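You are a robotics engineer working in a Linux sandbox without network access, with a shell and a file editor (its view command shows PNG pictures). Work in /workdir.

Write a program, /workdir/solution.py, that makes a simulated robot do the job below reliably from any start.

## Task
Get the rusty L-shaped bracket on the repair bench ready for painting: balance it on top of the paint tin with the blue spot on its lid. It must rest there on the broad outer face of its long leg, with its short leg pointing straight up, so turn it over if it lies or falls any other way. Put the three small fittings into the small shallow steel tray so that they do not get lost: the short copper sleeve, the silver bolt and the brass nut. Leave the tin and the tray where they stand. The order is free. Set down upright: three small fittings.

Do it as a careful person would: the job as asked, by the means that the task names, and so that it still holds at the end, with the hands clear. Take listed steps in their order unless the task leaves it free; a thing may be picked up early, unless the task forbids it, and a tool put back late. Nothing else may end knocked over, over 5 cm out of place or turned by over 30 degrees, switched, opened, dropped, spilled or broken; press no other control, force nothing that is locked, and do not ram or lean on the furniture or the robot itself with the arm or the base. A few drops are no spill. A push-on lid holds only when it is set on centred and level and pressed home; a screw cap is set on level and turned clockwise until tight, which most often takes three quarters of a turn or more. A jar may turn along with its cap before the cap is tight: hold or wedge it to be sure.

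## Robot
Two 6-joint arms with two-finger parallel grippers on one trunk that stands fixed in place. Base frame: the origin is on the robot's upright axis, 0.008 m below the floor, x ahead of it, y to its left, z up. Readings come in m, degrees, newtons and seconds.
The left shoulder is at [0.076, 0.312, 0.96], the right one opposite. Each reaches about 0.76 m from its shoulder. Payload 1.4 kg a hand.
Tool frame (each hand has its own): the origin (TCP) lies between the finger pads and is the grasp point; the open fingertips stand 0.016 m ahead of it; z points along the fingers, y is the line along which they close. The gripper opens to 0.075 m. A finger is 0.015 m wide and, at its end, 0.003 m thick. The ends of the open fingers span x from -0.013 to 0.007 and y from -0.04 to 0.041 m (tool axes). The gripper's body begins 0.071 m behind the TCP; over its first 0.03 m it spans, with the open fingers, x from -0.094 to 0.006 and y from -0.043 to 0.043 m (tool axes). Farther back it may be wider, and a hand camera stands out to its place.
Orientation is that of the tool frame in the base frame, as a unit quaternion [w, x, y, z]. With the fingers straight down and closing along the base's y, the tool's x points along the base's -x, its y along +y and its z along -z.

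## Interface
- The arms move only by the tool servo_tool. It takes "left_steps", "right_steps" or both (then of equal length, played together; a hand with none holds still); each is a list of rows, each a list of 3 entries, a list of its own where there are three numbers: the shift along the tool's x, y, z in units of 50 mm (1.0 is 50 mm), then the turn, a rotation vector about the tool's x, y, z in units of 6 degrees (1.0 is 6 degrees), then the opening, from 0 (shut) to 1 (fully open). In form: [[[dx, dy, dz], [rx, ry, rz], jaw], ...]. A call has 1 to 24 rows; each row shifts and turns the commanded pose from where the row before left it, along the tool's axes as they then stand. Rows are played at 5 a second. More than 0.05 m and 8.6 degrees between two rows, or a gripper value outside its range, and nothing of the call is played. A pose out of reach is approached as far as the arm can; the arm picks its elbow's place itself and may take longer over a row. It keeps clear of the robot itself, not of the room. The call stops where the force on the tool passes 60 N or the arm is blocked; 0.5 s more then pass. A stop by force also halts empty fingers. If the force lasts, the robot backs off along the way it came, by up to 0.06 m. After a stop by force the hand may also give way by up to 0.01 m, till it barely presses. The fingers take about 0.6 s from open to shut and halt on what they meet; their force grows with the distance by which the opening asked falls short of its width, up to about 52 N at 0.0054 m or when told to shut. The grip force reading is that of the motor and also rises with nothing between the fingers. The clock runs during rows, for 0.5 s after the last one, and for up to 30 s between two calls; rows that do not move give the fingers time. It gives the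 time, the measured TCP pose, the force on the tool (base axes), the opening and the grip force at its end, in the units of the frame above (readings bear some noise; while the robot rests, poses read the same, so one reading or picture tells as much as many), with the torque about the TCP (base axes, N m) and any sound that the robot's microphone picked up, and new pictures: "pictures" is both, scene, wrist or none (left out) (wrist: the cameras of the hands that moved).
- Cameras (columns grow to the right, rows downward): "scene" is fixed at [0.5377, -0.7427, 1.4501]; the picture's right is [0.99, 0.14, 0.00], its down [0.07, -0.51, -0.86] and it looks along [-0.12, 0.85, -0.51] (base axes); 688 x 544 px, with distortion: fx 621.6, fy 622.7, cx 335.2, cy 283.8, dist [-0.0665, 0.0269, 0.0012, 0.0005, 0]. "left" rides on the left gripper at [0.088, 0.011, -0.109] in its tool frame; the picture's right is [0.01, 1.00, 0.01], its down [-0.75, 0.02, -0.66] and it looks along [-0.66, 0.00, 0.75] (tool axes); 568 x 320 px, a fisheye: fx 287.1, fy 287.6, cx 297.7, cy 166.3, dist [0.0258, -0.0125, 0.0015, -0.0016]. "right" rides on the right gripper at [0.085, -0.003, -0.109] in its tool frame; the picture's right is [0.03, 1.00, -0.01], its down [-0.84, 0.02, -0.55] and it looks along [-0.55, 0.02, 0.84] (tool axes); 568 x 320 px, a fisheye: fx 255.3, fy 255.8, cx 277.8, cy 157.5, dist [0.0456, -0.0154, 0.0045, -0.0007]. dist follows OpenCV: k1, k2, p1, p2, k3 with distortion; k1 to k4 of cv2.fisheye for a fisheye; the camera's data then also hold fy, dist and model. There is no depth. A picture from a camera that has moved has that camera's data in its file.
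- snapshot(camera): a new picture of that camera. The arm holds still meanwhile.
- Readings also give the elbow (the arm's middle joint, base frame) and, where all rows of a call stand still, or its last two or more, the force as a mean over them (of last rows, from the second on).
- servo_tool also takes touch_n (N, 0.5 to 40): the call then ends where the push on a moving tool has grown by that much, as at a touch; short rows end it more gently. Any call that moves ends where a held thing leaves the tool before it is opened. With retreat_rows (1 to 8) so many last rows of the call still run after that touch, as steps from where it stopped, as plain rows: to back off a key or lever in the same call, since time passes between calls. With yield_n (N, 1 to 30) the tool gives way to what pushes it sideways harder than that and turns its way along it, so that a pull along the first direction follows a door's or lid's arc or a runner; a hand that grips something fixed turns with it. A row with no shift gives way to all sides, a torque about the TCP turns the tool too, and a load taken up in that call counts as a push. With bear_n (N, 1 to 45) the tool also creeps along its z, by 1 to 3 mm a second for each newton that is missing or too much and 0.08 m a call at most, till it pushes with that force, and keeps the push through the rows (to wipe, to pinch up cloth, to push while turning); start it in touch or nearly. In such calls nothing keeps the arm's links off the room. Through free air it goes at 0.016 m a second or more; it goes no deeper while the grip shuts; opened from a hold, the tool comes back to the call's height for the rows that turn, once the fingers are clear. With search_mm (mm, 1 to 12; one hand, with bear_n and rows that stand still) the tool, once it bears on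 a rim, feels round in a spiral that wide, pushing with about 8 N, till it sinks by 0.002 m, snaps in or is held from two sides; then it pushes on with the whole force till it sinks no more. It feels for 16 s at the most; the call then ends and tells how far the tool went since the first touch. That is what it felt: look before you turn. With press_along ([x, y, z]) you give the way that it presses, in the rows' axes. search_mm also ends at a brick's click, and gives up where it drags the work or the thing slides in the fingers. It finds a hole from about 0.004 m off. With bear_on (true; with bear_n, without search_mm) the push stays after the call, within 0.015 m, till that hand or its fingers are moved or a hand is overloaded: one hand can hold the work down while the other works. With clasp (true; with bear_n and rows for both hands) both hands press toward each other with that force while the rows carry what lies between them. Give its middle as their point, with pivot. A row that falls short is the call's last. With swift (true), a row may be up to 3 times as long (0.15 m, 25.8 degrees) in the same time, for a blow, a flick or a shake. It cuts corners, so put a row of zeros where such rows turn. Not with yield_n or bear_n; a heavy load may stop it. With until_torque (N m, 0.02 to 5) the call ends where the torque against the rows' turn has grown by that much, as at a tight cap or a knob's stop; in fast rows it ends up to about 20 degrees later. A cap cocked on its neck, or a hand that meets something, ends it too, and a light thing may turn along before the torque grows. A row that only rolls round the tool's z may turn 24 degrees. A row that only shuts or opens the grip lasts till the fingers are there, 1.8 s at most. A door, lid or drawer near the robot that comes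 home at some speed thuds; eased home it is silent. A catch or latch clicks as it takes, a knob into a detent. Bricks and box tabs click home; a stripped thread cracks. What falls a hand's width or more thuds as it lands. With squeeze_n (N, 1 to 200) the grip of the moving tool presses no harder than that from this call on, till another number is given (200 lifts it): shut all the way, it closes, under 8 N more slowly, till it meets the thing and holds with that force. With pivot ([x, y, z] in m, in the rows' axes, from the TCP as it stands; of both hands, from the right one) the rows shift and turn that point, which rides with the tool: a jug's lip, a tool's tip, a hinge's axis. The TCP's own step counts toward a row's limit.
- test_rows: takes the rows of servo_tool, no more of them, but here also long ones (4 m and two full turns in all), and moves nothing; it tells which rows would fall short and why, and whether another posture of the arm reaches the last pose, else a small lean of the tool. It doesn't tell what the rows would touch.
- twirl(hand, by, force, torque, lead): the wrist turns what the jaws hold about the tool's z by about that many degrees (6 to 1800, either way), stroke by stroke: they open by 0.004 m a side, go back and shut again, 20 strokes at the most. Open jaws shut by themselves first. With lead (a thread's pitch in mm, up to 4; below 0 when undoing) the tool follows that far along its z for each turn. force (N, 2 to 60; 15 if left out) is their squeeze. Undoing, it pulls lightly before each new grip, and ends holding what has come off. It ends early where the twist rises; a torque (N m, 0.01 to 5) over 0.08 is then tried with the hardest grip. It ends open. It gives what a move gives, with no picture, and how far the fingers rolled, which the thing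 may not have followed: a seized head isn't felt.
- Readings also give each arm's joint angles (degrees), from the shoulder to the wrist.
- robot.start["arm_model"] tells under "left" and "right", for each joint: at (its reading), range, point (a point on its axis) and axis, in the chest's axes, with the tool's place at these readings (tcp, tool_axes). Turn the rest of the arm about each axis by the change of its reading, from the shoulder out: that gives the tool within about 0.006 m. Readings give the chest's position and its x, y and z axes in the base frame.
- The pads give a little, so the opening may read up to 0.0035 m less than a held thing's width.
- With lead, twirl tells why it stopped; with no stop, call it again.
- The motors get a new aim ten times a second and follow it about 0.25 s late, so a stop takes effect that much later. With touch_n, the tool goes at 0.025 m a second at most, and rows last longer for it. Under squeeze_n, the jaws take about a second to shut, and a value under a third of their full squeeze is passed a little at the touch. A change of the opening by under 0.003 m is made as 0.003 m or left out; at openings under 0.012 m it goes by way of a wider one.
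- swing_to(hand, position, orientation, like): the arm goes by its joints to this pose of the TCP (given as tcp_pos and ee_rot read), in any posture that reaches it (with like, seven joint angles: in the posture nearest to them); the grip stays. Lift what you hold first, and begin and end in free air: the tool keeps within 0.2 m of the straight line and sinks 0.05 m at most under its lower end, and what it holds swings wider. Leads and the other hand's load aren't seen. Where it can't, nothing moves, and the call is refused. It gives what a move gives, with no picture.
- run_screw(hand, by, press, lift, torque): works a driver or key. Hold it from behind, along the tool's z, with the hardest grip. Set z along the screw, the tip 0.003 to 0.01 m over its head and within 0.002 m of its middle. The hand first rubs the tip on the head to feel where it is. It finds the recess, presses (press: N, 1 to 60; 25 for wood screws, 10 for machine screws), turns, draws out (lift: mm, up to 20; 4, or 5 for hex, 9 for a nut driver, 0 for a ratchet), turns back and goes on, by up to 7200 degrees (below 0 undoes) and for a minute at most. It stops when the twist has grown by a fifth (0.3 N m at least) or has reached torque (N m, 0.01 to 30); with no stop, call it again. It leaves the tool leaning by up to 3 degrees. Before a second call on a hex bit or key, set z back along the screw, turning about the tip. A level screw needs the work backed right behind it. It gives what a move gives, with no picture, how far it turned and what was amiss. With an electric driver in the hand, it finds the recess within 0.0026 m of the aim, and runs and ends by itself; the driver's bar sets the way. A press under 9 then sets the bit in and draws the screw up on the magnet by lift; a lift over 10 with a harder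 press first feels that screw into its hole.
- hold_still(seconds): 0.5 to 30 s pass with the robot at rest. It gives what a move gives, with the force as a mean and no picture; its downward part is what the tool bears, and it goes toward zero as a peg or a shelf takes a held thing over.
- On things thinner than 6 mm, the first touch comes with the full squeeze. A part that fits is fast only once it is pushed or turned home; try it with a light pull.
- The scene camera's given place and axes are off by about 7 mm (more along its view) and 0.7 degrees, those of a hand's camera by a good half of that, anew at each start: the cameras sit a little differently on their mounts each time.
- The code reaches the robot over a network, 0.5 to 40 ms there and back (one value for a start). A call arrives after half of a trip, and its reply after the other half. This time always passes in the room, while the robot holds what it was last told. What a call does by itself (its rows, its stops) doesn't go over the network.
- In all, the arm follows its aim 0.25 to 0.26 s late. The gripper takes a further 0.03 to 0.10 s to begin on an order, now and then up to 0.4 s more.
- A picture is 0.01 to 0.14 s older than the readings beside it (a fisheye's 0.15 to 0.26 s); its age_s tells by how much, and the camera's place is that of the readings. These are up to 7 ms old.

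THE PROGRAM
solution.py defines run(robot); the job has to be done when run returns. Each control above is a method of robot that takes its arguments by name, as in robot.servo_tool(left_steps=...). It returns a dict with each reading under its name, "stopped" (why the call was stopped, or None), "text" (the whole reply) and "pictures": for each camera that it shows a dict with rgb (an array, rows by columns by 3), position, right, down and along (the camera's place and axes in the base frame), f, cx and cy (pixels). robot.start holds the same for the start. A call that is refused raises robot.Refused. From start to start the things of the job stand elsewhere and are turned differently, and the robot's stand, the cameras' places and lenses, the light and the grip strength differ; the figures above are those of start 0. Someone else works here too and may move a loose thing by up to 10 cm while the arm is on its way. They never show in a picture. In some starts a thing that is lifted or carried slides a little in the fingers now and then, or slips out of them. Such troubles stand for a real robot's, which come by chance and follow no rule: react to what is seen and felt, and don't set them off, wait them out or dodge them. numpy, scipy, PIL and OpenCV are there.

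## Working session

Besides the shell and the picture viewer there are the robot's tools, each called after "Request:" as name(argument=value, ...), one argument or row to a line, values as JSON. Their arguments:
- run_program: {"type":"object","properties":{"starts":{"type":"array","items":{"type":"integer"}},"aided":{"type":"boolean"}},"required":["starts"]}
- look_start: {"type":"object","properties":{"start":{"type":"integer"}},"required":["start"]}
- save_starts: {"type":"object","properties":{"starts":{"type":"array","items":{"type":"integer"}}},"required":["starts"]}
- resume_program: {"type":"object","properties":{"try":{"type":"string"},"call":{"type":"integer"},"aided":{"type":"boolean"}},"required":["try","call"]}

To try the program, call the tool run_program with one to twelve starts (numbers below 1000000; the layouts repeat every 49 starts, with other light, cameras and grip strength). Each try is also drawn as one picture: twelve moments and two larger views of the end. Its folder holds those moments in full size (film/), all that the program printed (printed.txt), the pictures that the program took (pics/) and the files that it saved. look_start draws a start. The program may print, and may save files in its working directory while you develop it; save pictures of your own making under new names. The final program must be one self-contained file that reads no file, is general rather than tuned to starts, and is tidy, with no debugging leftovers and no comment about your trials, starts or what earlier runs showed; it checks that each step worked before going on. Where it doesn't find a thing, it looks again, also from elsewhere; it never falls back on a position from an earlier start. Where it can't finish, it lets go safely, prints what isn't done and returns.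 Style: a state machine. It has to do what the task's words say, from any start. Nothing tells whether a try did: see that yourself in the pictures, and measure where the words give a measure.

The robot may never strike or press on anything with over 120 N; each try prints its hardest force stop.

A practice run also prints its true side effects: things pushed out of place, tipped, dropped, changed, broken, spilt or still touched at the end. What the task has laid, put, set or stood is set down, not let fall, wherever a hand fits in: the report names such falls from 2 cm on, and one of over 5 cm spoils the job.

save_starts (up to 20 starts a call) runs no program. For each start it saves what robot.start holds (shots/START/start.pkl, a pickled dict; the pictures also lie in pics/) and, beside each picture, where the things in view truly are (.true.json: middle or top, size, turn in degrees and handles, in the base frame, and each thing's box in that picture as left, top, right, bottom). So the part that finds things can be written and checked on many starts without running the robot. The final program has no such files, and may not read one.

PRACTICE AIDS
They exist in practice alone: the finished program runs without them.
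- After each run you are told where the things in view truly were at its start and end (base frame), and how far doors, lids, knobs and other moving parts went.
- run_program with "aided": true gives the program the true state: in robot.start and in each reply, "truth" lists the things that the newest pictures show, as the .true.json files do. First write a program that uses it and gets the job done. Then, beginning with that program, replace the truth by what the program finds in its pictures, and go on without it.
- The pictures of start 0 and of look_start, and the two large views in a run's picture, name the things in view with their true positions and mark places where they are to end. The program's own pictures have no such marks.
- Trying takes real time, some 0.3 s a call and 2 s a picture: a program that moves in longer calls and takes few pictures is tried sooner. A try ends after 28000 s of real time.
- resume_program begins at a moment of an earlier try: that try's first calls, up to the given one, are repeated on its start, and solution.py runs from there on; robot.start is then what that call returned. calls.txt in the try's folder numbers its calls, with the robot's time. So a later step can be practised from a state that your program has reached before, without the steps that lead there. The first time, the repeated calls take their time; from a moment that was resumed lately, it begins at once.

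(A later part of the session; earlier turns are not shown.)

```bash
cd /workdir && cat src/k_plan.py
```

```text
# ---------------------------------------------------------------------------------------- planning

STAND_OFF = 45 * MM     # from this distance the hand goes straight to a place
HOVER = 6 * MM          # from this height it goes straight down
BEARING = 11 * MM       # so much too low it aims, to press on a thing with a few newtons


@dataclass
class Visit:
    """How the hand comes to a thing, or leaves it."""

    tool: np.ndarray    # the hand's pose at the thing
    back: np.ndarray    # the direction in which it draws back
    opening: float

    @property
    def outside(self):
        return shifted(self.tool, STAND_OFF * self.back)


@dataclass
class Transfer:
    """One pick and place."""

    arm: Arm
    thing: Thing
    width: float
    take: Visit
    put: Visit
    placed: Thing       # the thing as it is to stand
    support: Thing      # what it is to stand on
    cost: float = 0.0
    dragged: bool = False


def pinches(thing, dragging):
    """Where the fingers may meet a thing, in its own frame: rows of centre, closing direction, width and cost."""
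    def rows(part, centres, directions, misfit=0.0):
        centres, directions = np.array(centres, float), np.array(directions, float)
        table = np.c_[directions, np.ptp(part.corners @ directions.T, axis=0), misfit + np.zeros(len(directions))]
        return [np.r_[centre[:3] * MM, sign * row[:3], row[3], row[4] + centre[3]]
                for centre in centres for row in table for sign in (1, -1)]

    kind = thing.kind
    if kind is BRACKET:
        long_leg, short_leg = kind.parts
        found = (rows(short_leg, [(-77.5, y, z, abs(y) / 10 + abs(z - 36) / 25) for y in (-7, 0, 7) for z in (20, 32, 42, 52)], [(1, 0, 0)])
                 + rows(short_leg, [(-74, 0, z, abs(z - 32) / 20) for z in (20, 32, 42, 50)], [(0, 1, 0)], 5.0)
                 + rows(long_leg, [(-20, 0, 2.5, 1)], [(0, 0, 1)]))
        if dragging or thing.rest > 2:
            found += rows(long_leg, [(x, 0, 2.5, 1 + abs(x + 20) / 20) for x in (-45, -20, 20, 60)], [(0, 1, 0)])
        return np.array(found)
    if kind is BOLT:
        slants = np.array([-16, -8, 0, 8, 16]) * (2 if dragging else 1) * DEG
        centres = [(x, 0, 0, abs(x + 5) / 15) for x in (-11, -5, 4, 13, 21)]
        return np.array(rows(kind.parts[1], centres, turn(X, slants)[..., Y], 2 * np.abs(slants))
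                        + rows(Solid(kind.corners), [(0, 0, 0, 1.5)], [kind.rests[0][X, :3]]))
    around = np.arange(0, 180, 7.5) * DEG
    directions = turn(Z, around)[..., X]
    if kind is NUT:
        return np.array(rows(kind.parts[0], [(0, 0, 0, 0)], directions, (np.abs(around % (60 * DEG) / DEG - 30) / 14) ** 2))
    return np.array(rows(kind.parts[0], [(0, 0, z, abs(z - 1) / 8) for z in (-5, 0, 5, 9, 13)], directions))


def holds(thing, dragging=False):
    """All the ways of holding a thing as it rests: the tool's poses, the widths and the costs."""
    table = pinches(thing, dragging)
    slant = np.abs(table[:, 3:6] @ thing.pose[Z, :3])
    table = table[slant < max(slant.min() + 0.1, 0.6 if dragging and thing.kind is BOLT else 0.3)]
    which, lean = grid(np.arange(len(table)), np.r_[-78:-44:2, -44:72:4] * DEG).T
    table = table[which.astype(int)]
    closing = table[:, 3:6] @ thing.pose[:3, :3].T
    sideways = unit(np.cross(UP, closing))
    rotation = np.stack([sideways, closing, np.cross(sideways, closing)], -1) @ turn(Y, lean)
    tools = make_pose(rotation, thing.outward(table[:, :3]) - rotation @ [0.5 * MM, 0, 10 * MM])
    widths = table[:, 6] * thing.size
    tools[:, Z, 3] += np.maximum(thing.foot + 0.8 * MM - fingertip_height(tools, widths), 0)
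    return tools, widths, table[:, 7] + 4 * np.abs(closing[:, Z])


def presses(thing, shoulder):
    """The same for laying the shut fingers flat on top of a fitting. So the hand reaches farthest."""
    if thing.kind is BOLT:
        along = np.array([-12, -4, 4, 12, 20]) * MM
        spots, costs = thing.outward(grid(along, [0], [0])) + BOLT.parts[1].high[Z] * UP, np.abs(along) / (10 * MM)
    else:
        spots, costs = np.array([[*thing.position[:2], thing.corners[:, Z].max()]]), np.zeros(1)
    spot, overlap, aside, pitch, roll = grid(np.arange(len(spots)), np.array([5, 9, 13]) * MM, np.arange(-42, 43, 6) * DEG,
                                             np.r_[34:54:4, 54:75:2] * DEG, [-90 * DEG, 90 * DEG]).T
    x, y, _ = thing.position - shoulder
    heading = turn(Z, np.arctan2(y, x) + aside)
    rotation = heading @ turn(Y, np.pi - pitch) @ turn(Z, roll)
    tips = spots[spot.astype(int)] + heading[..., X] * overlap[:, None]
    costs = costs[spot.astype(int)] + ((13 * MM - overlap) / (4 * MM)) ** 2 + 3 * ramp(pitch, 60 * DEG, 30 * DEG)
    return make_pose(rotation, tips - rotation[..., Z] * 16 * MM), np.zeros(len(tips)), costs


def awkwardness(arm, joints):
    """The cost of postures; infinite where they are out of reach."""
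    margin = arm.margin(joints)
    lean = np.pi - joints[..., 1:4].sum(-1)
    cost = (0.6 * (lean - 20 * DEG) ** 2 + 0.5 * joints[..., 4] ** 2 + 0.12 * joints[..., 5] ** 2
            + 0.8 * ramp(margin, 12 * DEG, 0) + 2 * ramp(joints[..., 2], 60 * DEG, 20 * DEG) ** 2
            + sum(3 * ramp(length(joints - tried), 30 * DEG, 0) for tried in arm.tried))
    return np.where(margin > 0, cost, np.inf)


def tightness(gaps):
    return np.where(gaps > 1 * MM, 4 * ramp(gaps, 14 * MM, 0) ** 2 + 6 * ramp(gaps, 6 * MM, 0) ** 2, np.inf)


def standing(thing, frame, places, rest=0, step=10):
    """The thing's poses at the given places of a frame, turned every way."""
    resting = make_pose(thing.kind.rests[rest][:3, :3], thing.kind.rests[rest][:3, 3] * thing.size)
    ways = make_pose(turn(Z, np.arange(0, 360, step) * DEG)) @ resting
    return (frame @ make_pose(position=places)[:, None] @ ways).reshape(-1, 4, 4)


class Planner:
    """Chooses the arm, the grip and the place for moving a thing."""

    NO_ROOM = 80.0

    def __init__(self, world):
        self.world = world

    def supposing(self, thing):
        """A planner for the world as it would be with this thing in it."""
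        world = copy.copy(self.world)
        world.things = {**world.things, thing.kind: thing}
        return Planner(world)

    def shortlist(self, costs, count):
        """The cheapest choices, followed by others at random."""
        order = np.argsort(costs)
        return np.r_[order[:count // 2], self.world.random.permutation(order[count // 2:])[:count // 2]]

    def hand_costs(self, arm, tools, widths, others, extra, most):
        """Adds the costs of the hand's poses to the extra ones. Only so many poses are tried; the rest are ruled out."""
        joints = arm.linkage.inverse(tools)
        camera = (tools @ arm.hand.mount[:, 3])[:, Z] - self.world.height
        costs = extra + awkwardness(arm, joints) + ramp(camera, 28 * MM, 10 * MM)
        tried = np.flatnonzero(np.isfinite(costs) & (camera > 10 * MM))
        tried = tried[self.shortlist(costs[tried], most)]
        spare = np.minimum(2 * widths[tried], 10 * MM)
        around, below = self.world.gaps(arm, joints[tried], widths[tried] + spare, things=others)
        clear = below + spare / 2 * np.abs(tools[tried, Z, Y]) > 0
        totals = np.full(len(tools), np.inf)
        totals[tried[clear]] = (costs[tried] + tightness(around))[clear]
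        return totals

    def grips(self, arm, thing, dragging=False):
        """The holds that this arm can take."""
        tools, widths, costs = holds(thing, dragging)
        costs = self.hand_costs(arm, tools, widths, self.world.apart_from(thing.kind), costs, 900)
        usable = np.flatnonzero(np.isfinite(costs))
        spare = (20 if thing.kind is BRACKET else 4) * MM
        own, _ = self.world.gaps(arm, arm.linkage.inverse(tools[usable]), widths[usable] + spare, things=[thing])
        usable = usable[own > 0.5 * MM]
        return tools[usable], widths[usable], costs[usable]

    def visit(self, arm, thing, tool, width, lifted=True):
        """The roomiest straight way for the hand to and from a thing, and for the thing in the hand."""
        others = self.world.apart_from(thing.kind)
        upward = unit(UP - tool[Z, Y] * tool[:3, Y])
        best, best_room = None, 0.0
        for share in (0.25, 0.0, 0.6, 1.0):
            back = unit((1 - share) * upward - share * tool[:3, Z])
            shifts = np.linspace(0, STAND_OFF, 10)[:, None] * back
            joints = arm.linkage.inverse(shifted(tool, shifts))
            if arm.margin(joints).min() < 0:
                continue
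            passing = self.room(thing, shifted(thing.pose, shifts * lifted))
            loaded = passing[1:].min() + max(2 * MM - passing[0], 0)
            for spare in np.array([26, 16, 10]) * MM:
                opening = min(width + spare, FULL_OPENING)
                empty = self.world.gaps(arm, joints, opening, things=others + [thing])[0].min()
                room = min(empty, 8 * MM) * min(loaded, 8 * MM)
                if empty > 0.5 * MM and room > 1.15 * best_room:
                    best, best_room = Visit(tool, back, opening), room
        return best

    def transfers(self, thing, goals, goal_costs, support, given=None):
        """Yields ways of taking the thing to different goals, cheap ones first.

        Where grips are given for each arm, they count as taken already."""
        grips = given or {arm: self.grips(arm, thing) for arm in self.world.arms}
        choices = []
        for arm, (tools, widths, costs) in grips.items():
            grip, goal = grid(self.shortlist(costs, 80), self.shortlist(goal_costs, 1200)).astype(int).T
            puts = goals[goal] @ (invert(thing.pose) @ tools)[grip]
            totals = self.hand_costs(arm, puts, widths[grip], self.world.apart_from(thing.kind), costs[grip] + goal_costs[goal], 1500)
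            choices += [(totals[k], arm, grip[k], goals[goal[k]], puts[k]) for k in np.flatnonzero(np.isfinite(totals))]
        takes, offered, failures = {}, [], 0
        for cost, arm, grip, goal, put_tool in sorted(choices, key=lambda choice: choice[0]):
            if any(length((goal - other)[:3, 3]) < thing.kind.radius / 2 + 4 * MM for other in offered):
                continue
            tool, width = grips[arm][0][grip], grips[arm][1][grip]
            if (arm, grip) not in takes:
                takes[arm, grip] = Visit(tool, UP, width) if given else self.visit(arm, thing, tool, width)
            if takes[arm, grip] and failures < 60:
                placed = replace(thing, pose=goal)
                put = self.visit(arm, placed, put_tool, width)
                failures += put is None
                if put:
                    offered.append(goal)
                    yield Transfer(arm, thing, width, takes[arm, grip], put, placed, support, cost)

    def room(self, thing, poses):
        """The thing's distance from all the others, at each pose."""
        skin = carry(poses, thing.kind.skin * thing.size)
        return np.min([other.gap(skin, 0.0, 80 * MM) for other in self.world.apart_from(thing.kind)], 0)

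    def goals(self, thing):
        """The poses in which the job wants the thing, their costs, and what it then stands on."""
        if thing.kind is BRACKET:
            tin = self.world.things[TIN]
            poses = standing(thing, tin.pose, np.array([[0, 0, TIN_LID * tin.size]]), step=5)
            which, drawn_in = grid(np.arange(len(poses)), np.array([0, 8, 16, 22]) * MM).T
            poses = poses[which.astype(int)] @ make_pose(position=np.outer(BRACKET_BALANCE + drawn_in, [-thing.size, 0, 0]))
            return poses, tightness(self.room(thing, shifted(poses, 14 * MM * UP))) + (drawn_in / (9 * MM)) ** 2, tin
        tray = self.world.things[TRAY]
        places = grid(np.linspace(-36, 36, 15), np.linspace(-19, 19, 9), [0]) * MM * tray.size + TRAY_FLOOR * UP
        poses = standing(thing, tray.pose, places, step=15)
        room = self.room(thing, poses)
        poses, room = poses[room > MM], room[room > MM]
        return poses, tightness(room) + self.crowding(thing, poses, carry(tray.pose, places[::2] + 5 * MM * UP)), tray

    def crowding(self, thing, poses, spots):
        """For each pose, the cost of the room that it leaves at the best spots for the fittings that follow."""
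        count = len(self.to_follow(thing))
        free = np.min([other.gap(spots[:, None], 0.0) for other in self.world.apart_from(thing.kind)], 0)
        free = np.minimum(free, Solid(thing.kind.corners).distance(carry(invert(poses), spots))) - 12 * MM
        if count > 1:
            free = np.minimum(free, np.minimum(free[:, None], length(spots[:, None] - spots) - 24 * MM).max(2))
        return 3 * count * tightness(free.max(1, initial=1.1 * MM))

    def to_follow(self, thing):
        """The fittings that will have to share the tray with this thing."""
        return [kind for kind in FITTINGS if thing.kind in FITTINGS and kind is not thing.kind and not self.world.in_tray(kind)]

    def later_costs(self, placed):
        """What it would cost to set down the remaining fittings, however they may then be held."""
        if not self.to_follow(placed):
            return 0.0
        later, kind = self.supposing(placed), self.to_follow(placed)[0]
        thing = Thing(kind, kind.rests[0])
        grips = dict.fromkeys(self.world.arms, holds(thing))
        transfer = next(later.transfers(thing, *later.goals(thing), grips), None)
        return transfer.cost + later.later_costs(transfer.placed) if transfer else self.NO_ROOM

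    def to_goal(self, thing, given=None):
        return self.transfers(thing, *self.goals(thing), given)

    def best_to_goal(self, thing, given=None):
        choices = itertools.islice(self.to_goal(thing, given), 6 if self.to_follow(thing) else 1)
        return min(choices, key=lambda transfer: transfer.cost + 2 * self.later_costs(transfer.placed), default=None)

    def make_room(self, thing):
        """Shifts a fitting within the tray if it leaves no room for this one."""
        inside = [other for other in self.world.apart_from(thing.kind) if thing.kind in self.to_follow(other) and self.world.in_tray(other.kind)]
        if not inside or self.later_costs(inside[0]) < self.NO_ROOM:
            return None
        shifts = filter(None, map(self.best_to_goal, inside))
        return next((transfer for transfer in shifts if self.later_costs(transfer.placed) < self.NO_ROOM), None)

    def spot_costs(self, thing, poses, shoulder, radius):
        """The costs of leaving the thing on the bench: it should lie free, and within the radius of the shoulder."""
        room = self.room(thing, poses)
        from_edge = self.world.things[MACHINES].inward(carry(poses, thing.kind.corners))[..., X].min(1) - BENCH_TOP.low[X]
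        costs = (25 * np.maximum(length((poses[:, :3, 3] - shoulder)[:, :2]) - radius, 0) + 4 * ramp(room, 80 * MM, 0)
                 + 2 * ramp(from_edge, 0.1, 0) + 2 * length(poses[:, :3, 3] - thing.position))
        return np.where((room > 8 * MM) & (from_edge > 20 * MM), costs, np.inf)

    def to_bench(self, thing, rests, shoulder, given=None):
        bench = self.world.things[MACHINES]
        places = grid(np.arange(-0.29, -0.06, 0.04), np.arange(-0.62, 0.4, 0.04), [0])
        places = places[length(bench.outward(places) - thing.position) < 0.5]
        poses = np.concatenate([standing(thing, bench.pose, places, rest, step=20) for rest in rests])
        costs = self.spot_costs(thing, poses, shoulder, 0.47)
        return self.transfers(thing, poses[np.isfinite(costs)], costs[np.isfinite(costs)], bench, given)

    def goal_shoulder(self, thing):
        target = self.world.things[TIN if thing.kind is BRACKET else TRAY].position
        return min((arm.linkage.base for arm in self.world.arms), key=lambda base: length(base - target))

    def righting(self, thing):
        """Sets a thing that has fallen over upright on the bench, or at least one step nearer to that."""
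        for rests in [[0], [1, 2], [3]][:(0, 1, 1, 2, 3)[thing.rest]]:
            transfer = next(self.to_bench(thing, rests, self.goal_shoulder(thing)), None)
            if transfer:
                return transfer
        return None

    def relay(self, thing):
        """Moves the thing to a spot from which it can go on with another grip or the other arm."""
        for transfer in itertools.islice(self.to_bench(thing, [thing.rest], self.goal_shoulder(thing)), 8):
            later = self.supposing(transfer.placed)
            if next(later.to_goal(transfer.placed), None) or later.righting(transfer.placed):
                return transfer
        return None

    def swivel(self, thing):
        """Takes the bracket's short leg or the bolt's shank with the jaws askew, so that it swings round as they shut."""
        if thing.kind not in (BRACKET, BOLT) or thing.rest > 0:
            return None
        hinge = make_pose(position=thing.outward(thing.kind.parts[1].corners).mean(0))
        choices = []
        for angle in np.array([-36, -24, -12, 12, 24, 36]) * DEG:
            poses = hinge @ make_pose(turn(Z, np.linspace(0, angle, 10))) @ invert(hinge) @ thing.pose
            room, turned = self.room(thing, poses), replace(thing, pose=poses[-1])
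            transfer = room.min() >= min(room[0], 8 * MM) and (next(self.to_goal(turned), None) or self.relay(turned))
            take = transfer and transfer.width < 10 * MM and self.visit(transfer.arm, thing, transfer.take.tool, 20 * MM)
            if take:
                cost = transfer.cost + 4 * abs(angle) + 15 * abs(take.tool[Z, Y])
                choices.append(replace(transfer, thing=thing, take=take, cost=cost))
        return min(choices, key=lambda choice: choice.cost, default=None)

    def best_slide(self, arm, thing, tool, width):
        """The straight shift along the bench that leaves the thing best placed, and the cost of that place."""
        directions = turn(Z, np.arange(-90, 91, 10) * DEG) @ unit((arm.linkage.base - thing.position) * [1, 1, 0])
        shifts = (directions[:, None] * np.arange(0, 0.125, 0.008)[:, None]).reshape(-1, 3)
        joints, poses = arm.linkage.inverse(shifted(tool, shifts)), shifted(thing.pose, shifts)
        gaps, _ = self.world.gaps(arm, joints, width, things=self.world.apart_from(thing.kind))
        room = self.room(thing, poses)
        clear = (gaps >= min(gaps[0], 10 * MM)) & (room >= min(room[0], 4 * MM)) & (arm.margin(joints) > 0)
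        clear = np.logical_and.accumulate(clear.reshape(len(directions), -1), 1).ravel() & (length(shifts) > 0.02)
        costs = np.where(clear, self.spot_costs(thing, poses, arm.linkage.base, 0.62), np.inf)
        if width == 0 and (thing.kind is BOLT or thing.rest):
            # Under a finger, a round thing rolls unless it goes lengthwise.
            across = length(np.cross(directions, thing.pose[:3, X if thing.kind is BOLT else Z]))
            costs += np.repeat(across + 12 * ramp(across, 0.52, 0.8), len(shifts) // len(directions))
        return shifts[costs.argmin()], costs.min()

    def touch(self, arm, thing, tool):
        """The roomiest straight way for the shut fingers to and from the top of a thing."""
        def room(back):
            joints = arm.linkage.inverse(shifted(tool, np.linspace(HOVER * UP, STAND_OFF * back, 8)))
            gaps, _ = self.world.gaps(arm, joints, 0.0, things=self.world.apart_from(thing.kind))
            return (gaps.min() > MM and arm.margin(joints).min() > 0) * np.minimum(gaps, 15 * MM).sum()

        back = max((unit(UP - share * tool[:3, Z]) for share in (0.4, 0.0, 1.0, 2.5)), key=room)
        return Visit(tool, back, 0.0) if room(back) > 0 else None

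    def drag(self, thing):
        """Slides a thing along the bench that is hemmed in, or too far off to be lifted."""
        choices, transfers = [], []
        for arm in self.world.arms:
            choices += [(cost, arm, tool, width) for tool, width, cost in zip(*self.grips(arm, thing, dragging=True))]
            if thing.kind in FITTINGS:
                tools, widths, costs = presses(thing, arm.linkage.base)
                costs = self.hand_costs(arm, tools, widths, self.world.apart_from(thing.kind), costs, 900)
                choices += [(cost, arm, tool, 0.0) for tool, cost in zip(tools, costs) if np.isfinite(cost)]
        for k in self.shortlist([choice[0] for choice in choices], 24):
            cost, arm, tool, width = choices[k]
            shift, spot_cost = self.best_slide(arm, thing, tool, width)
            placed = replace(thing, pose=shifted(thing.pose, shift))
            take, put = (self.visit(arm, there, hand, width, lifted=False) if width else self.touch(arm, there, hand)
                         for there, hand in ((thing, tool), (placed, shifted(tool, shift))))
            if take and put and np.isfinite(spot_cost):
                transfers.append(Transfer(arm, thing, width, take, put, placed, self.world.things[MACHINES], cost + spot_cost, True))
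        return min(transfers, key=lambda transfer: transfer.cost, default=None)

    def next_transfer(self, things):
        """What to do next: bring a thing to its goal, or else prepare for that."""
        direct = [transfer for thing in things for transfer in itertools.islice(self.to_goal(thing), 1)]
        if direct:
            return self.best_to_goal(direct[0].thing) or direct[0]
        steps = (step(thing) for step in (self.righting, self.make_room, self.relay, self.swivel, self.drag) for thing in things)
        return next(filter(None, steps), None)
```

```bash
cd /workdir && cat src/l_job.py
```

```text
# ----------------------------------------------------------------------------------- state machine

class State(enum.Enum):
    START = enum.auto()
    SURVEY = enum.auto()
    FIND = enum.auto()
    INSPECT = enum.auto()
    CHOOSE = enum.auto()
    APPROACH = enum.auto()
    GRIP = enum.auto()
    PRESS = enum.auto()
    DRAG = enum.auto()
    LIFT = enum.auto()
    CARRY = enum.auto()
    REPLAN = enum.auto()
    SET_DOWN = enum.auto()
    RELEASE = enum.auto()
    RECOVER = enum.auto()
    CHECK = enum.auto()
    FINISH = enum.auto()
    DONE = enum.auto()


class Job:
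    """Each state has a method of the same name, which does one step, checks it and returns the next state."""

    MOST_SETBACKS = 12
    MOST_TRIES = 10
    MOST_REPLANS = 4

    def __init__(self, robot):
        self.robot = robot
        self.world = World(robot)
        self.things = self.world.things
        self.finder = Finder(self.world)
        self.planner = Planner(self.world)
        self.plan = None        # the transfer under way
        self.visit = None       # set while the hand is down among the things
        self.target = None      # the pose that the hand is making for
        self.trouble = None
        self.sweeps = [(-35, 0, 30), (-70, 60, 85), (-50, -15, 45)]
        self.tries = Counter()
        self.setbacks = self.replans = self.checks = 0

    def run(self):
        state = State.START
        while state is not State.DONE:
            note(state.name)
            try:
                state = getattr(self, state.name.lower())()
            except (Trouble, self.robot.Refused) as trouble:
                print(f"{state.name}: {trouble}")
                note("TROUBLE", trouble)
                self.trouble = trouble
                self.setbacks += 1
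                state = State.RECOVER

    def start(self):
        for arm in self.world.arms:
            raised = shifted(arm.pose, max(1.02 - arm.pose[Z, 3], 0) * UP)
            arm.follow([*arm.linkage.inverse(np.linspace(arm.pose, raised, 4)), self.world.home(arm)])
            arm.anchor_aim()
        return State.SURVEY

    def survey(self):
        """Looks round from above. The hands stay high till the bench and the tall things on it are found."""
        if not self.sweeps:
            return State.FINISH
        self.world.sweep(self.sweeps.pop(0))
        if not self.finder.locate_bench(tolerance=30):
            return State.SURVEY
        self.finder.look_for(TIN)
        self.finder.locate_bench(tolerance=6)
        for kind in LOOSE:
            self.finder.find(kind)
        self.finder.find_cards()
        return State.INSPECT if TIN in self.things and (CARDS in self.things or len(self.sweeps) < 2) else State.SURVEY

    def find(self):
        kind = self.finder.missing[0]
        self.finder.look_for(kind)
        self.finder.find(kind)
        return State.INSPECT

    def inspect(self):
        if self.finder.missing:
            return State.FIND
        for kind in LOOSE:
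            if kind in self.finder.unsure:
                self.finder.inspect(kind)
                return State.INSPECT
        return State.CHOOSE

    def is_done(self, kind):
        if kind is not BRACKET:
            return self.world.in_tray(kind) and self.things[kind].rest == 0
        if BRACKET not in self.things or TIN not in self.things:
            return False
        bracket, tin = self.things[BRACKET], self.things[TIN]
        off_centre = length(bracket.outward([[BRACKET_BALANCE, 0, 0]]) - tin.outward([TIN_LID * UP]))[0]
        return bracket.rest == 0 and off_centre < 30 * MM

    def undone(self):
        return [kind for kind in (*FITTINGS, BRACKET) if not self.is_done(kind)]

    def choose(self):
        waiting = [self.things[kind] for kind in self.undone()
                   if kind in self.things and GOAL[kind] in self.things and self.tries[kind] < self.MOST_TRIES]
        self.plan = self.planner.next_transfer(waiting)
        if self.plan is None:
            return State.FINISH if self.checks >= (3 if self.undone() else 1) else State.CHECK
        note("plan", self.plan.thing.kind.name, self.plan.thing.rest, "drag" if self.plan.dragged else self.plan.support.kind.name, self.plan.arm.side, round(self.plan.cost, 1), "w", round(self.plan.width / MM), [((self.plan.arm.linkage.inverse(v.tool) / DEG).round(), round(v.opening / MM), round(v.tool[Z, Y], 2)) for v in (self.plan.take, self.plan.put)])
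        self.tries[self.plan.thing.kind] += 1
        self.checks = self.replans = 0
        return State.APPROACH

    def look_from(self, visit):
        """Brings the hand in front of a place, and checks in a picture that nothing there has moved."""
        arm, self.target = self.plan.arm, visit.tool
        self.world.travel(arm, arm.linkage.inverse(visit.outside))
        arm.settle(visit.outside)
        view = self.world.photograph(arm)
        if arm.load is not None:
            self.check_load(view)
        moved = self.finder.review([view], visit.tool[:3, 3])
        if moved:
            raise Trouble(f"the {moved[0].name} is not where it was")

    def approach(self):
        plan = self.plan
        self.world.park(self.world.other(plan.arm))
        plan.arm.set_jaws(plan.take.opening)
        self.look_from(plan.take)
        thing = self.things[plan.thing.kind]
        plan.take.tool, plan.thing = shifted(plan.take.tool, thing.position - plan.thing.position), thing
        return State.GRIP if plan.width else State.PRESS

    def grip(self):
        plan, arm, take, kind = self.plan, self.plan.arm, self.plan.take, self.plan.thing.kind
        self.visit = take
        self.finder.doubt(kind)
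        # Jaws that close on a slant come lower as they narrow.
        spare, slant = take.opening - plan.width, abs(take.tool[Z, Y])
        short = arm.feel_towards(shifted(take.tool, slant * spare / 2 * UP), -take.back)
        while slant > 0.1 and spare > 5 * MM and short < 5 * MM:
            spare = max(spare - 12 * MM, 5 * MM)
            arm.set_jaws(plan.width + spare)
            short = arm.feel_towards(shifted(take.tool, slant * spare / 2 * UP), -UP, beyond=2 * MM)
        note("arrived", round(short / MM, 1), (take.tool - arm.pose)[:3, 3] / MM, rotation_vector((invert(take.tool) @ arm.pose)[:3, :3]) / DEG)
        if short > 5 * MM:
            raise Trouble(f"the hand was held up on its way to the {kind.name}")
        for squeeze in (20, 200) if kind is BRACKET else (35,):
            arm.set_jaws(0, squeeze_n=squeeze)
        note("shut", arm.opening, round(plan.width, 4), arm.reply[arm.side + "_grasp_force"])
        if not self.fingers_hold():
            raise Trouble(f"the fingers did not meet the {kind.name} as they should")
        miss = (invert(take.tool) @ arm.pose)[:3, 3] * [1, 0, 1]
        plan.thing = replace(plan.thing, pose=take.tool @ invert(plan.put.tool) @ plan.placed.pose)
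        arm.load = replace(plan.thing, pose=shifted(invert(take.tool) @ plan.thing.pose, -miss))
        del self.things[kind]
        self.finder.unsure.discard(kind)
        return State.DRAG if plan.dragged else State.LIFT

    def fingers_hold(self):
        opening, width = self.plan.arm.opening, self.plan.width
        return max(0 if self.plan.dragged else 0.9 * width - 4 * MM, MM) < opening < 1.1 * width + 3 * MM

    def check_load(self, view):
        arm = self.plan.arm
        if not self.fingers_hold():
            raise Slipped(f"the {arm.load.kind.name} is not in the fingers")
        arm.load = self.finder.in_hand(arm, view)

    def lower(self, visit):
        """Goes in over a place and then down till the hand is held up; returns how far above the place that is."""
        arm, self.visit = self.plan.arm, visit
        short = arm.feel_towards(shifted(visit.tool, HOVER * UP), -visit.back)
        short = short + HOVER if short > MM else arm.feel_towards(visit.tool, -UP, beyond=10 * MM)
        note("down", round(short / MM, 1), (visit.tool - arm.pose)[:3, 3] / MM, arm.reply[arm.side + "_ft_force"])
        return short

    def press(self):
        arm, take, kind = self.plan.arm, self.plan.take, self.plan.thing.kind
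        self.finder.doubt(kind)
        if self.lower(take) > 9 * MM:
            raise Trouble(f"the hand was held up on its way to the {kind.name}")
        arm.feel_towards(shifted(take.tool, -BEARING * UP), -UP)
        return State.DRAG

    def drag(self):
        plan, arm = self.plan, self.plan.arm
        plan.put.tool = shifted(plan.take.tool, (plan.put.tool - plan.take.tool)[:3, 3] * [1, 1, 0])
        self.visit = plan.put
        arm.tried.append(arm.joints)
        bearing = 0.0 if plan.width else -BEARING * UP
        arm.glide(shifted(plan.take.tool, bearing), shifted(plan.put.tool, bearing), pace=0.12)
        arm.feel_towards(plan.put.tool, -UP, beyond=2 * MM)
        arm.relax()
        return State.RELEASE

    def lift(self):
        """A thing that slides far on the way up is put back, to be taken anew."""
        arm = self.plan.arm
        taken = arm.load
        self.draw_back()
        self.check_load(self.world.photograph(arm))
        if length((arm.load.pose @ invert(taken.pose))[:3, 3]) > 12 * MM:
            self.replans = self.MOST_REPLANS
            self.turn_back()
        return State.CARRY

    def turn_back(self):
        plan = self.plan
        plan.put, plan.placed, plan.support = copy.copy(plan.take), plan.thing, self.things[MACHINES]

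    def draw_back(self):
        visit, self.visit = self.visit, None
        if visit is not None:
            self.plan.arm.glide(shifted(visit.tool, (self.plan.arm.pose - visit.tool)[:3, 3]), visit.outside)

    def carry(self):
        plan = self.plan
        self.look_from(plan.put)
        support = self.things[plan.support.kind]
        plan.placed = replace(plan.placed, pose=shifted(plan.placed.pose, support.position - plan.support.position))
        plan.support = support
        arriving = replace(plan.placed, pose=plan.put.tool @ plan.arm.load.pose)
        if length(arriving.corners - plan.placed.corners).max() > 6 * MM and self.replans < self.MOST_REPLANS:
            return State.REPLAN
        plan.put.tool = shifted(plan.put.tool, plan.placed.position - arriving.position)
        return State.SET_DOWN

    def replan(self):
        """Finds a new place for the thing as it now lies in the fingers: its goal, else the bench, else where it was."""
        plan, arm = self.plan, self.plan.arm
        held = replace(arm.load, pose=arm.pose @ arm.load.pose)
        grip = {arm: (arm.pose[None], np.array([plan.width]), np.zeros(1))}
        self.replans += 1
        new = None
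        if not self.finder.unsure:
            new = self.planner.best_to_goal(held, grip) if self.replans < self.MOST_REPLANS - 1 else None
            for rest in range(len(held.kind.rests)):
                new = new or next(self.planner.to_bench(held, [rest], arm.linkage.base, grip), None)
        if new is None:
            self.turn_back()
        else:
            plan.put, plan.placed, plan.support = new.put, new.placed, new.support
        note("replan", new is not None, plan.support.kind.name, plan.placed.rest)
        return State.CARRY

    def set_down(self):
        arm = self.plan.arm
        if self.lower(self.plan.put) > (15 if arm.load.kind is BRACKET else 7) * MM and self.replans < self.MOST_REPLANS:
            raise Trouble(f"the {arm.load.kind.name} met something on its way down")
        arm.relax()
        return State.RELEASE

    def release(self):
        plan, arm, kind = self.plan, self.plan.arm, self.plan.thing.kind
        arm.load, self.things[kind] = None, plan.placed
        if not plan.dragged:
            self.finder.last_at_rest[kind] = plan.placed
        self.finder.doubt(kind)
        self.open_and_draw_back()
        self.target = None
        return State.INSPECT

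    def open_and_draw_back(self):
        if self.visit is not None:
            self.plan.arm.set_jaws(self.visit.opening)
            self.draw_back()

    def recover(self):
        """Backs the hand away. With a thing in it, a new place is sought; without, things are looked at again."""
        if self.setbacks > self.MOST_SETBACKS:
            return State.FINISH
        if not self.finder.searches:
            return State.SURVEY if self.world.views else State.START
        if self.target is not None:
            self.plan.arm.tried.append(self.plan.arm.linkage.inverse(self.target))
            self.target = None
        if self.plan is not None and self.plan.arm.load is not None:
            arm = self.plan.arm
            if self.fingers_hold() and not isinstance(self.trouble, Slipped):
                self.draw_back()
                return State.REPLAN
            self.finder.lose(replace(arm.load, pose=arm.pose @ arm.load.pose))
            arm.load = None
        self.open_and_draw_back()
        return State.INSPECT

    def check(self):
        """A last look at the tray and at the tin, and at whatever seems not to be done."""
        self.checks += 1
        self.finder.unsure.update(kind for kind in self.undone() if kind in self.things)
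        for kind in (TIN, TRAY):
            if kind in self.things:
                self.finder.review(self.finder.look_at(self.things[kind], 1), self.things[kind].position)
        return State.INSPECT

    def let_go(self):
        """Lowers what is still held till it rests on something, and opens the hand."""
        arm = self.plan and self.plan.arm
        if arm and arm.load is not None:
            foot = replace(arm.load, pose=arm.pose @ arm.load.pose).foot
            with suppress(Trouble):
                arm.feel_towards(shifted(arm.pose, (self.world.height - foot) * UP), -UP, beyond=5 * MM)
            arm.relax()
            arm.load, self.visit = None, Visit(arm.pose, UP, self.plan.width + 16 * MM)
        self.open_and_draw_back()

    def finish(self):
        """Takes the hands clear and tells what is not done."""
        for step in [self.let_go] + [partial(self.world.park, arm) for arm in self.world.arms]:
            with suppress(Trouble, self.robot.Refused):
                step()
        for kind in self.undone():
            print(f"Not done: the {kind.name} does not rest upright {'on' if kind is BRACKET else 'in'} the {GOAL[kind].name}.")
        if not self.undone():
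            print("Done: the bracket rests on the tin and the fittings are in the tray.")
        return State.DONE


def run(robot):
    Job(robot).run()
```

```bash
cd /workdir && cat src/h_motion.py src/i_world.py
```

```text
# ------------------------------------------------------------------------------------------ motion

class Trouble(Exception):
    """A step did not go as planned."""


class Slipped(Trouble):
    """A thing has left the fingers."""


def finger_balls():
    """Small balls over both faces of one finger. They grow towards the root, to leave a margin there."""
    stations = gripper_parts(0)[0].reshape(-1, 4, 3)[::-1]
    balls = []
    for z in np.array([16, 12, 7, 1, -6, -14, -23, -33, -45, -58, -71]) * MM:
        front, back, thick = (np.interp(z, stations[:, 0, Z], stations[:, k, axis]) for k, axis in ((0, X), (2, X), (1, Y)))
        radius = (16 * MM - z) * 0.06
        count = int(np.ceil((front - back) / (5 * MM + 2 * radius))) + 1
        balls.append(grid(np.linspace(back, front, count), [radius / 2, thick], [z], [radius]))
    return np.concatenate(balls)


FINGER_BALLS = finger_balls()
PALM_BALLS = np.r_[grid(np.linspace(-88, -2, 5), np.linspace(-38, 38, 5), [-83], [19]), grid([-84], [0], [-104], [20]),
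                   grid([-44], [0], np.linspace(-112, -190, 4), [38])] * MM


def fingertip_height(tool, opening):
    """The height of the fingertips' lowest corner."""
    x, y, z = np.moveaxis(tool[..., Z, :3], -1, 0)
    return tool[..., Z, 3] + np.minimum(7 * x, -6 * x) * MM + 16 * MM * z - np.abs(y) * (opening / 2 + 3 * MM)


class Arm:
    """Moves one arm. Its poses and joint angles are the true ones, with the reading errors taken out."""

    def __init__(self, robot, side):
        self.robot = robot
        self.side = side
        self.reply = robot.start
        self.hand = HandModel(side, robot.start)
        self.aim = self.hand.read_pose(robot.start)
        self.aim_is_exact = False
        self.jaws = FULL_OPENING
        self.slack = np.zeros(6)
        self.load = None
        self.tried = []     # joint angles not to be chosen again soon, as where steps have failed

    @property
    def linkage(self):
        return self.hand.linkage

    @property
    def joints(self):
        read = self.hand.read_joints(self.reply)
        return read + self.hand.joint_error(read) + self.slack

    @property
    def pose(self):
        return self.linkage.forward(self.joints)

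    @property
    def opening(self):
        return self.reply[self.side + "_grip_width"]

    @property
    def droop(self):
        """About how far the joints give under the load."""
        return np.array([0, 0.8, 0.5, 0.8, 0, 0]) * DEG * (self.load is not None and self.load.kind is BRACKET)

    @property
    def unhindered(self):
        """The joint angles that the arm would come to if nothing held it back."""
        return self.joints + self.hand.nominal.inverse(self.aim) + self.droop - self.hand.read_joints(self.reply)

    def as_read(self, joints):
        return joints - self.hand.joint_error(joints) - self.slack

    def margin(self, joints):
        """How far the joints are from their limits; a straight arm counts as out of reach."""
        read = joints - self.hand.joint_error(self.hand.read_joints(self.reply))
        return np.minimum(self.linkage.margin(read), joints[..., 2] - Linkage.LOWEST[2])

    def posture(self, azimuth, radius, height, pitch, roll=0.0, yaw=0.0):
        """The tool's pose at a place given about the shoulder, leaning outward by the pitch."""
        heading = turn(Z, azimuth)
        position = heading[..., X] * np.expand_dims(radius, -1) + self.linkage.base
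        position[..., Z] = height
        return make_pose(heading @ turn(Y, np.pi - pitch) @ turn(X, yaw) @ turn(Z, roll), position)

    def balls(self, joints, opening):
        """Centres and radii of balls that fill the hand and the arm."""
        points, axes, tool = self.linkage.chain(joints)
        camera = carry(self.hand.mount, [[0, 0, -12 * MM]])[0]
        stalk = np.linspace([-0.02, 0, -0.118, 0.011], [*camera, 0.011], 8)
        local = np.r_[FINGER_BALLS, FINGER_BALLS * [1, -1, 1, 1], PALM_BALLS, stalk, [[*camera, 0.012]]]
        shoulder, elbow, pitch, yaw = (points[..., j, :] for j in (1, 2, 3, 4))
        motors = np.stack([yaw - 0.045 * axes[..., 4, :], yaw - 0.072 * axes[..., 4, :], pitch], -2)
        links = [np.linspace(start, end, 6, axis=-2) for start, end in ((elbow, pitch), ((shoulder + elbow) / 2, elbow))]
        centres = np.concatenate([carry(tool, local[:, :3]), motors, *links], -2)
        spread = (tool[..., :3, Y] * np.expand_dims(opening, -1) / 2)[..., None, :]
        centres[..., :2 * len(FINGER_BALLS), :] += np.repeat([1, -1], len(FINGER_BALLS))[:, None] * spread
        return centres, np.r_[local[:, 3], np.full(15, 0.048)]

    def call(self, control, **arguments):
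        self.reply = getattr(self.robot, control)(**arguments)
        if self.reply["stopped"] or "out of reach" in self.reply["text"]:
            self.aim, self.aim_is_exact = self.hand.read_pose(self.reply), False
            raise Trouble(f"the {self.side} arm stopped: {self.reply['stopped'] or 'out of reach'}")

    def play(self, aims, **options):
        """Sends the commanded pose through the given poses, one row each."""
        steps = invert(np.array([self.aim, *aims[:-1]])) @ aims
        rows = [[(step[:3, 3] / 0.05).tolist(), (rotation_vector(step[:3, :3]) / (6 * DEG)).tolist(),
                 float(self.jaws / FULL_OPENING)] for step in steps]
        self.call("servo_tool", **{self.side + "_steps": rows}, **options)
        self.aim = aims[-1]

    def anchor_aim(self):
        """Names the commanded pose outright, since rows only add to it. For free air only."""
        q = self.hand.nominal.inverse(self.aim) / DEG
        sign = -1 if self.side == "left" else 1
        self.call("swing_to", hand=self.side, position=self.aim[:3, 3].tolist(),
                  orientation=np.roll(Rotation.from_matrix(self.aim[:3, :3]).as_quat(), 1).tolist(),
                  like=np.r_[sign * q[0], q[1], 0, q[2], q[3], 90 + sign * q[4], sign * q[5]].tolist())
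        self.aim_is_exact = True

    def follow(self, route, pace=1.0):
        """Moves through the given joint angles, starting and ending gently."""
        nominal = self.hand.nominal
        corners = [nominal.inverse(self.aim), *nominal.limited(self.as_read(np.array(route)) - self.droop)]
        fine = np.concatenate([np.linspace(a, b, 12) for a, b in zip(corners, corners[1:])])
        poses = nominal.forward(fine)
        steps = invert(poses[:-1]) @ poses[1:]
        effort = np.maximum(length(steps[:, :3, 3]) / 0.045, length(rotation_vector(steps[:, :3, :3])) / (8 * DEG))
        effort = np.r_[0, np.cumsum(effort + 1e-9)]
        calls = int(effort[-1] / pace / 20) + 1
        rows = np.arange(int(effort[-1] / pace / calls) + 5)
        speed = np.tile(np.minimum(np.minimum(rows, rows[::-1]) + 1, 5), calls)
        progress = effort[-1] * np.cumsum(speed) / speed.sum()
        for aims in np.split(nominal.forward(np.stack([np.interp(progress, effort, q) for q in fine.T], -1)), calls):
            self.play(aims)

    def glide(self, start, end, pace=0.4):
        """Moves the TCP along a straight line between two poses of the same orientation."""
        self.follow(self.linkage.inverse(np.linspace(start, end, 6)), pace)

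    def nudge(self, shift, twist=(0, 0, 0)):
        nominal = self.hand.nominal
        aim = make_pose(rotation_matrix(twist) @ self.aim[:3, :3], self.aim[:3, 3] + shift)
        ends = nominal.inverse(self.aim), nominal.limited(nominal.inverse(aim))
        self.play(nominal.forward(np.linspace(*ends, min(2 + int(length(shift) / (3 * MM)), 20))[1:]))

    def settle(self, goal):
        """Takes out what the soft joints leave between the tool and its goal."""
        for _ in range(5):
            shift, twist = difference(goal, self.pose)
            if length(shift) > 1.5 * MM or length(twist) > 1.2 * DEG:
                self.nudge(at_most(0.8 * shift, 12 * MM), at_most(0.6 * twist, 2 * DEG))

    def relax(self):
        """Brings the commanded pose to where the hand is, so that it presses on nothing."""
        shift, twist = difference(self.hand.read_pose(self.reply), self.aim)
        self.nudge(shift, at_most(twist, 8 * DEG))

    def feel_towards(self, goal, way, beyond=0.0):
        """Goes on in small steps till the goal is passed by so much or the hand is held up; returns what is left."""
        left, lag, sent = [], [], [0.0]
        for _ in range(30):
            miss = (goal - self.pose)[:3, 3]
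            left.append(miss @ way)
            lag.append((self.linkage.forward(self.unhindered) - self.pose)[:3, 3] @ way)
            in_vain, most_lag = np.array([1.5, 4] if left[-1] < 3 * MM else [8, 11]) * MM
            since = np.flatnonzero(sent[-1] - np.array(sent) >= in_vain)
            stalled = len(since) > 0 and left[since[-1]] - left[-1] < 0.6 * MM and lag[-1] > most_lag
            if stalled or lag[-1] - max(lag[0], 0) > 18 * MM or left[-1] + beyond < 0.5 * MM:
                break
            step = min(np.clip(0.4 * left[-1], 2 * MM, 12 * MM), left[-1] + beyond)
            self.nudge(step * way + at_most(0.7 * (miss - left[-1] * way), 8 * MM))
            sent.append(sent[-1] + step)
        if length(miss - left[-1] * way) > 8 * MM:
            raise Trouble(f"the {self.side} hand was held off its way")
        return left[-1]

    def set_jaws(self, opening, **options):
        self.jaws = float(np.clip(opening, 0, FULL_OPENING))
        self.play([self.aim] * 3, **options)

    def picture(self):
        self.play([self.aim] * 2, pictures="wrist")
        return View(self.hand, self.reply)
# ------------------------------------------------------------------------------------------- world

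class World:
    """What is known of the bench and the things on it, and how to move and look among them."""

    def __init__(self, robot):
        self.arms = [Arm(robot, side) for side in ("left", "right")]
        self.calibration = Calibration([arm.hand for arm in self.arms])
        self.views = self.calibration.views
        self.things = {}
        self.lost = {}      # things that pictures no longer show; the arms keep clear of their places all the same
        self.random = np.random.default_rng(0)

    @property
    def height(self):
        return self.calibration.height

    def other(self, arm):
        return self.arms[1 - self.arms.index(arm)]

    def apart_from(self, *kinds):
        return [thing for thing in self.things.values() if thing.kind not in kinds]

    def in_tray(self, kind):
        if kind not in self.things or TRAY not in self.things:
            return False
        return (np.abs(self.things[TRAY].inward(self.things[kind].position)[:2]) < TRAY.parts[0].high[:2] - 2 * MM).all()

    def gaps(self, arm, joints, opening, load=None, things=None):
        """For each set of joint angles: the least distance from the things, and that from the bench top."""
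        if len(joints) == 0:
            return np.zeros(0), np.zeros(0)
        centres, radii = arm.balls(joints, opening)
        if load is not None:
            skin = load.outward(load.kind.skin)
            centres = np.concatenate([carry(arm.linkage.forward(joints), skin), centres], -2)
            radii = np.r_[np.zeros(len(skin)), radii]
        things = [*self.things.values(), *self.lost.values()] if things is None else things
        theirs, their_radii = self.other(arm).balls(self.other(arm).joints, FULL_OPENING)
        theirs = theirs[their_radii > 0.03]
        apart = length(centres[:, ::-3, None] - theirs) - radii[::-3, None] - 0.11
        own_base = length(centres[:, :-15, :2] - arm.linkage.base[:2]) - radii[:-15] - 0.075
        gaps = [thing.gap(centres, radii) for thing in things] + [apart.min((1, 2)), own_base.min(1)]
        return np.min(gaps, 0), (centres[..., Z] - radii).min(-1) - self.height

    def clearance(self, arm, joints):
        return np.minimum(*self.gaps(arm, np.array(joints), max(arm.opening, arm.jaws), arm.load))

    def way_out(self, arm, joints, steps):
        """Joint angles that lead from a tight place to a roomier one."""
        way = [joints]
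        for _ in range(steps):
            tries = way[-1] + self.random.normal(size=(100, 6)) * [2, 3, 5, 6, 6, 12] * DEG
            tries = np.r_[[way[-1]], tries[arm.margin(tries) > 0]]
            room = self.clearance(arm, np.linspace(way[-1], tries, 6).reshape(-1, 6)).reshape(6, -1)
            way.append(tries[np.argmax(np.where(room.min(0) > room[0, 0] - 0.5 * MM, room[-1], -np.inf))])
        return way

    def detour(self, arm, start, goal, wanted):
        """A clear way: straight, or by way of places above and nearer to the shoulder."""
        def lifted(joints, up, back):
            pose = shifted(arm.linkage.forward(joints), turn(Z, joints[0]) @ [-back, 0, up])
            error = joints - arm.as_read(joints)
            return np.clip(arm.linkage.inverse(pose), Linkage.LOWEST + error, Linkage.HIGHEST + error)

        ends = self.clearance(arm, [start, goal])
        lifts = grid([0, 0.04, 0.09, 0.15, 0.22], [0, 0.07, 0.16, 0.28])
        for leave, arrive in sorted(itertools.product(lifts, repeat=2), key=np.sum):
            corners = [start, lifted(start, *leave), lifted(goal, *arrive), goal]
            path = np.concatenate([np.linspace(a, b, 2 + int(np.abs((b - a) * [1, 1, 1, 0.5, 0.5, 0.4]).max() / (2 * DEG)))
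                                   for a, b in zip(corners, corners[1:])])
            from_ends = length(arm.linkage.forward(path)[:, None, :3, 3] - arm.linkage.forward([start, goal])[:, :3, 3])
            needed = np.minimum((ends - 2 * MM + wanted * from_ends / 0.13).min(1), wanted)
            if all((self.clearance(arm, path[k::4]) >= needed[k::4]).all() for k in range(4)):
                return corners[1:3]
        return None

    def route(self, arm, goal):
        for steps, wanted in ((0, 20 * MM), (4, 20 * MM), (0, 8 * MM), (6, 8 * MM)):
            leaving, arriving = (self.way_out(arm, end, steps) for end in (arm.joints, goal))
            between = self.detour(arm, leaving[-1], arriving[-1], wanted)
            if between is not None:
                return leaving[1:] + between + arriving[::-1]
        return None

    def travel(self, arm, goal):
        route = self.route(arm, goal)
        if route is None:
            raise Trouble(f"no clear way for the {arm.side} arm")
        arm.follow(route, pace=1.0 if arm.load is None else 0.7)
        if not arm.aim_is_exact:
            arm.anchor_aim()

    def home(self, arm):
        outward = 35 * DEG * np.sign(arm.linkage.base[Y])
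        return arm.linkage.inverse(arm.posture(outward, 0.28, 1.11, 28 * DEG))

    def park(self, arm):
        if MACHINES in self.things and np.abs(arm.joints - self.home(arm)).max() > 5 * DEG:
            self.travel(arm, self.home(arm))

    def photograph(self, arm):
        """Takes a picture and refines the calibration by it. The known things follow the older pictures."""
        view = arm.picture()
        before, height = np.array([old.pose for old in self.views]), self.height
        self.calibration.add(view)
        if MACHINES in self.things:
            self.calibration.adjust()
            arm.slack = view.slack.copy()
            moves = np.array([old.pose for old in self.views[:-1]]) @ invert(before)
            for kind, thing in self.things.items():
                move = np.average(moves, 0, length(before[:, :3, 3] - thing.position) ** -2)
                position = np.r_[(move @ thing.pose)[:2, 3], thing.position[Z] + self.height - height]
                self.things[kind] = replace(thing, pose=make_pose(turn(Z, move[Y, X]) @ thing.pose[:3, :3], position))
            view.compare_with_wood(self.bench_points(15 * MM))
        return view

    def bench_points(self, spacing):
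        """Points all over the free part of the bench."""
        machines = self.things[MACHINES]
        points = machines.outward(grid(*[np.arange(WORK_AREA[0, k], WORK_AREA[1, k], spacing) for k in (X, Y)], [2 * MM]))
        return points[machines.gap(points[:, None], 0.0) > 0]

    def sweep(self, azimuths):
        """Pictures from well above the bench and close to the shoulders, where nothing can be in the way."""
        for arm in self.arms:
            self.park(arm)
        for arm in self.arms:
            side = np.sign(arm.linkage.base[Y])
            middle = np.median(azimuths)
            for azimuth, roll in [(middle - 10, 75), (middle - 10, -75)] + [(azimuth, 0) for azimuth in azimuths]:
                pose = arm.posture(side * azimuth * DEG, 0.29, 1.12, 32 * DEG, side * roll * DEG)
                arm.follow([arm.linkage.inverse(pose)])
                self.photograph(arm)
            arm.follow([self.home(arm)])

    def sharpness(self, hand, cameras, opening, points, hidden_by):
        """How finely cameras at the given poses show the points from above, in pixels a millimetre."""
        sight = points - cameras[:, None, :3, 3]
        pixels = hand.lens.project(sight @ cameras[:, :3, :3])
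        clear = ramp(ndimage.distance_transform_edt(np.pad(hand.open_view(opening), 1))[1:-1, 1:-1], 5, 25)
        fine = sample(clear, pixels) * np.sqrt(np.maximum(-unit(sight)[..., Z], 0)) * 0.27 / np.maximum(length(sight), 0.15)
        for k, camera in enumerate(cameras):
            for thing in hidden_by:
                fine[k] *= ~thing.hides(camera[:3, 3], points)
        return fine

    def look(self, points, earlier=(), arms=None):
        """Takes the picture that adds most to what the earlier views show of the points."""
        screens = [self.things[kind] for kind in (MACHINES, TIN) if kind in self.things]
        known = [(self.sharpness(view.hand, view.pose[None], view.opening, points, screens)[0], unit(points - view.eye))
                 for view in earlier]

        def gain(arm, joints, hidden_by):
            cameras = arm.linkage.forward(joints) @ arm.hand.mount
            directions = unit(points - cameras[:, None, :3, 3])
            before = sum(fine ** 2 * (0.3 + np.exp(8 * ((directions * old).sum(-1) - 1))) for fine, old in known)
            fine = self.sharpness(arm.hand, cameras, arm.opening, points, hidden_by)
            return np.log1p(fine ** 2 / (0.1 + before)).mean(1) / (1 + 0.06 * length(joints - arm.joints))

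        choices = []
        lowest = 0.165 if UNSEEN in self.things else 0.04
        for arm in arms or self.arms:
            targets = self.random.choice(points, 1500) - arm.linkage.base
            aside, short, height, pitch, roll, yaw = self.random.uniform(
                [-25 * DEG, -0.03, lowest, -5 * DEG, -112 * DEG, -25 * DEG],
                [25 * DEG, 0.32, lowest + 0.12, 60 * DEG, 112 * DEG, 25 * DEG], (len(targets), 6)).T
            joints = arm.linkage.inverse(arm.posture(np.arctan2(targets[:, Y], targets[:, X]) + aside,
                                                     length(targets[:, :2]) - short, self.height + height, pitch, roll, yaw))
            joints = joints[arm.margin(joints) > 2 * DEG]
            joints = joints[np.argsort(-gain(arm, joints, []))[:150]]
            joints = joints[np.minimum(*self.gaps(arm, joints, arm.opening, arm.load)) > 25 * MM][:25]
            choices += zip(gain(arm, joints, screens), [arm] * len(joints), joints)
        for worth, arm, joints in sorted(choices, key=lambda choice: -choice[0])[:5]:
            if worth > 0:
                self.park(self.other(arm))
                if self.route(arm, joints) is not None:
                    self.travel(arm, joints)
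                    return self.photograph(arm)
        return None
```

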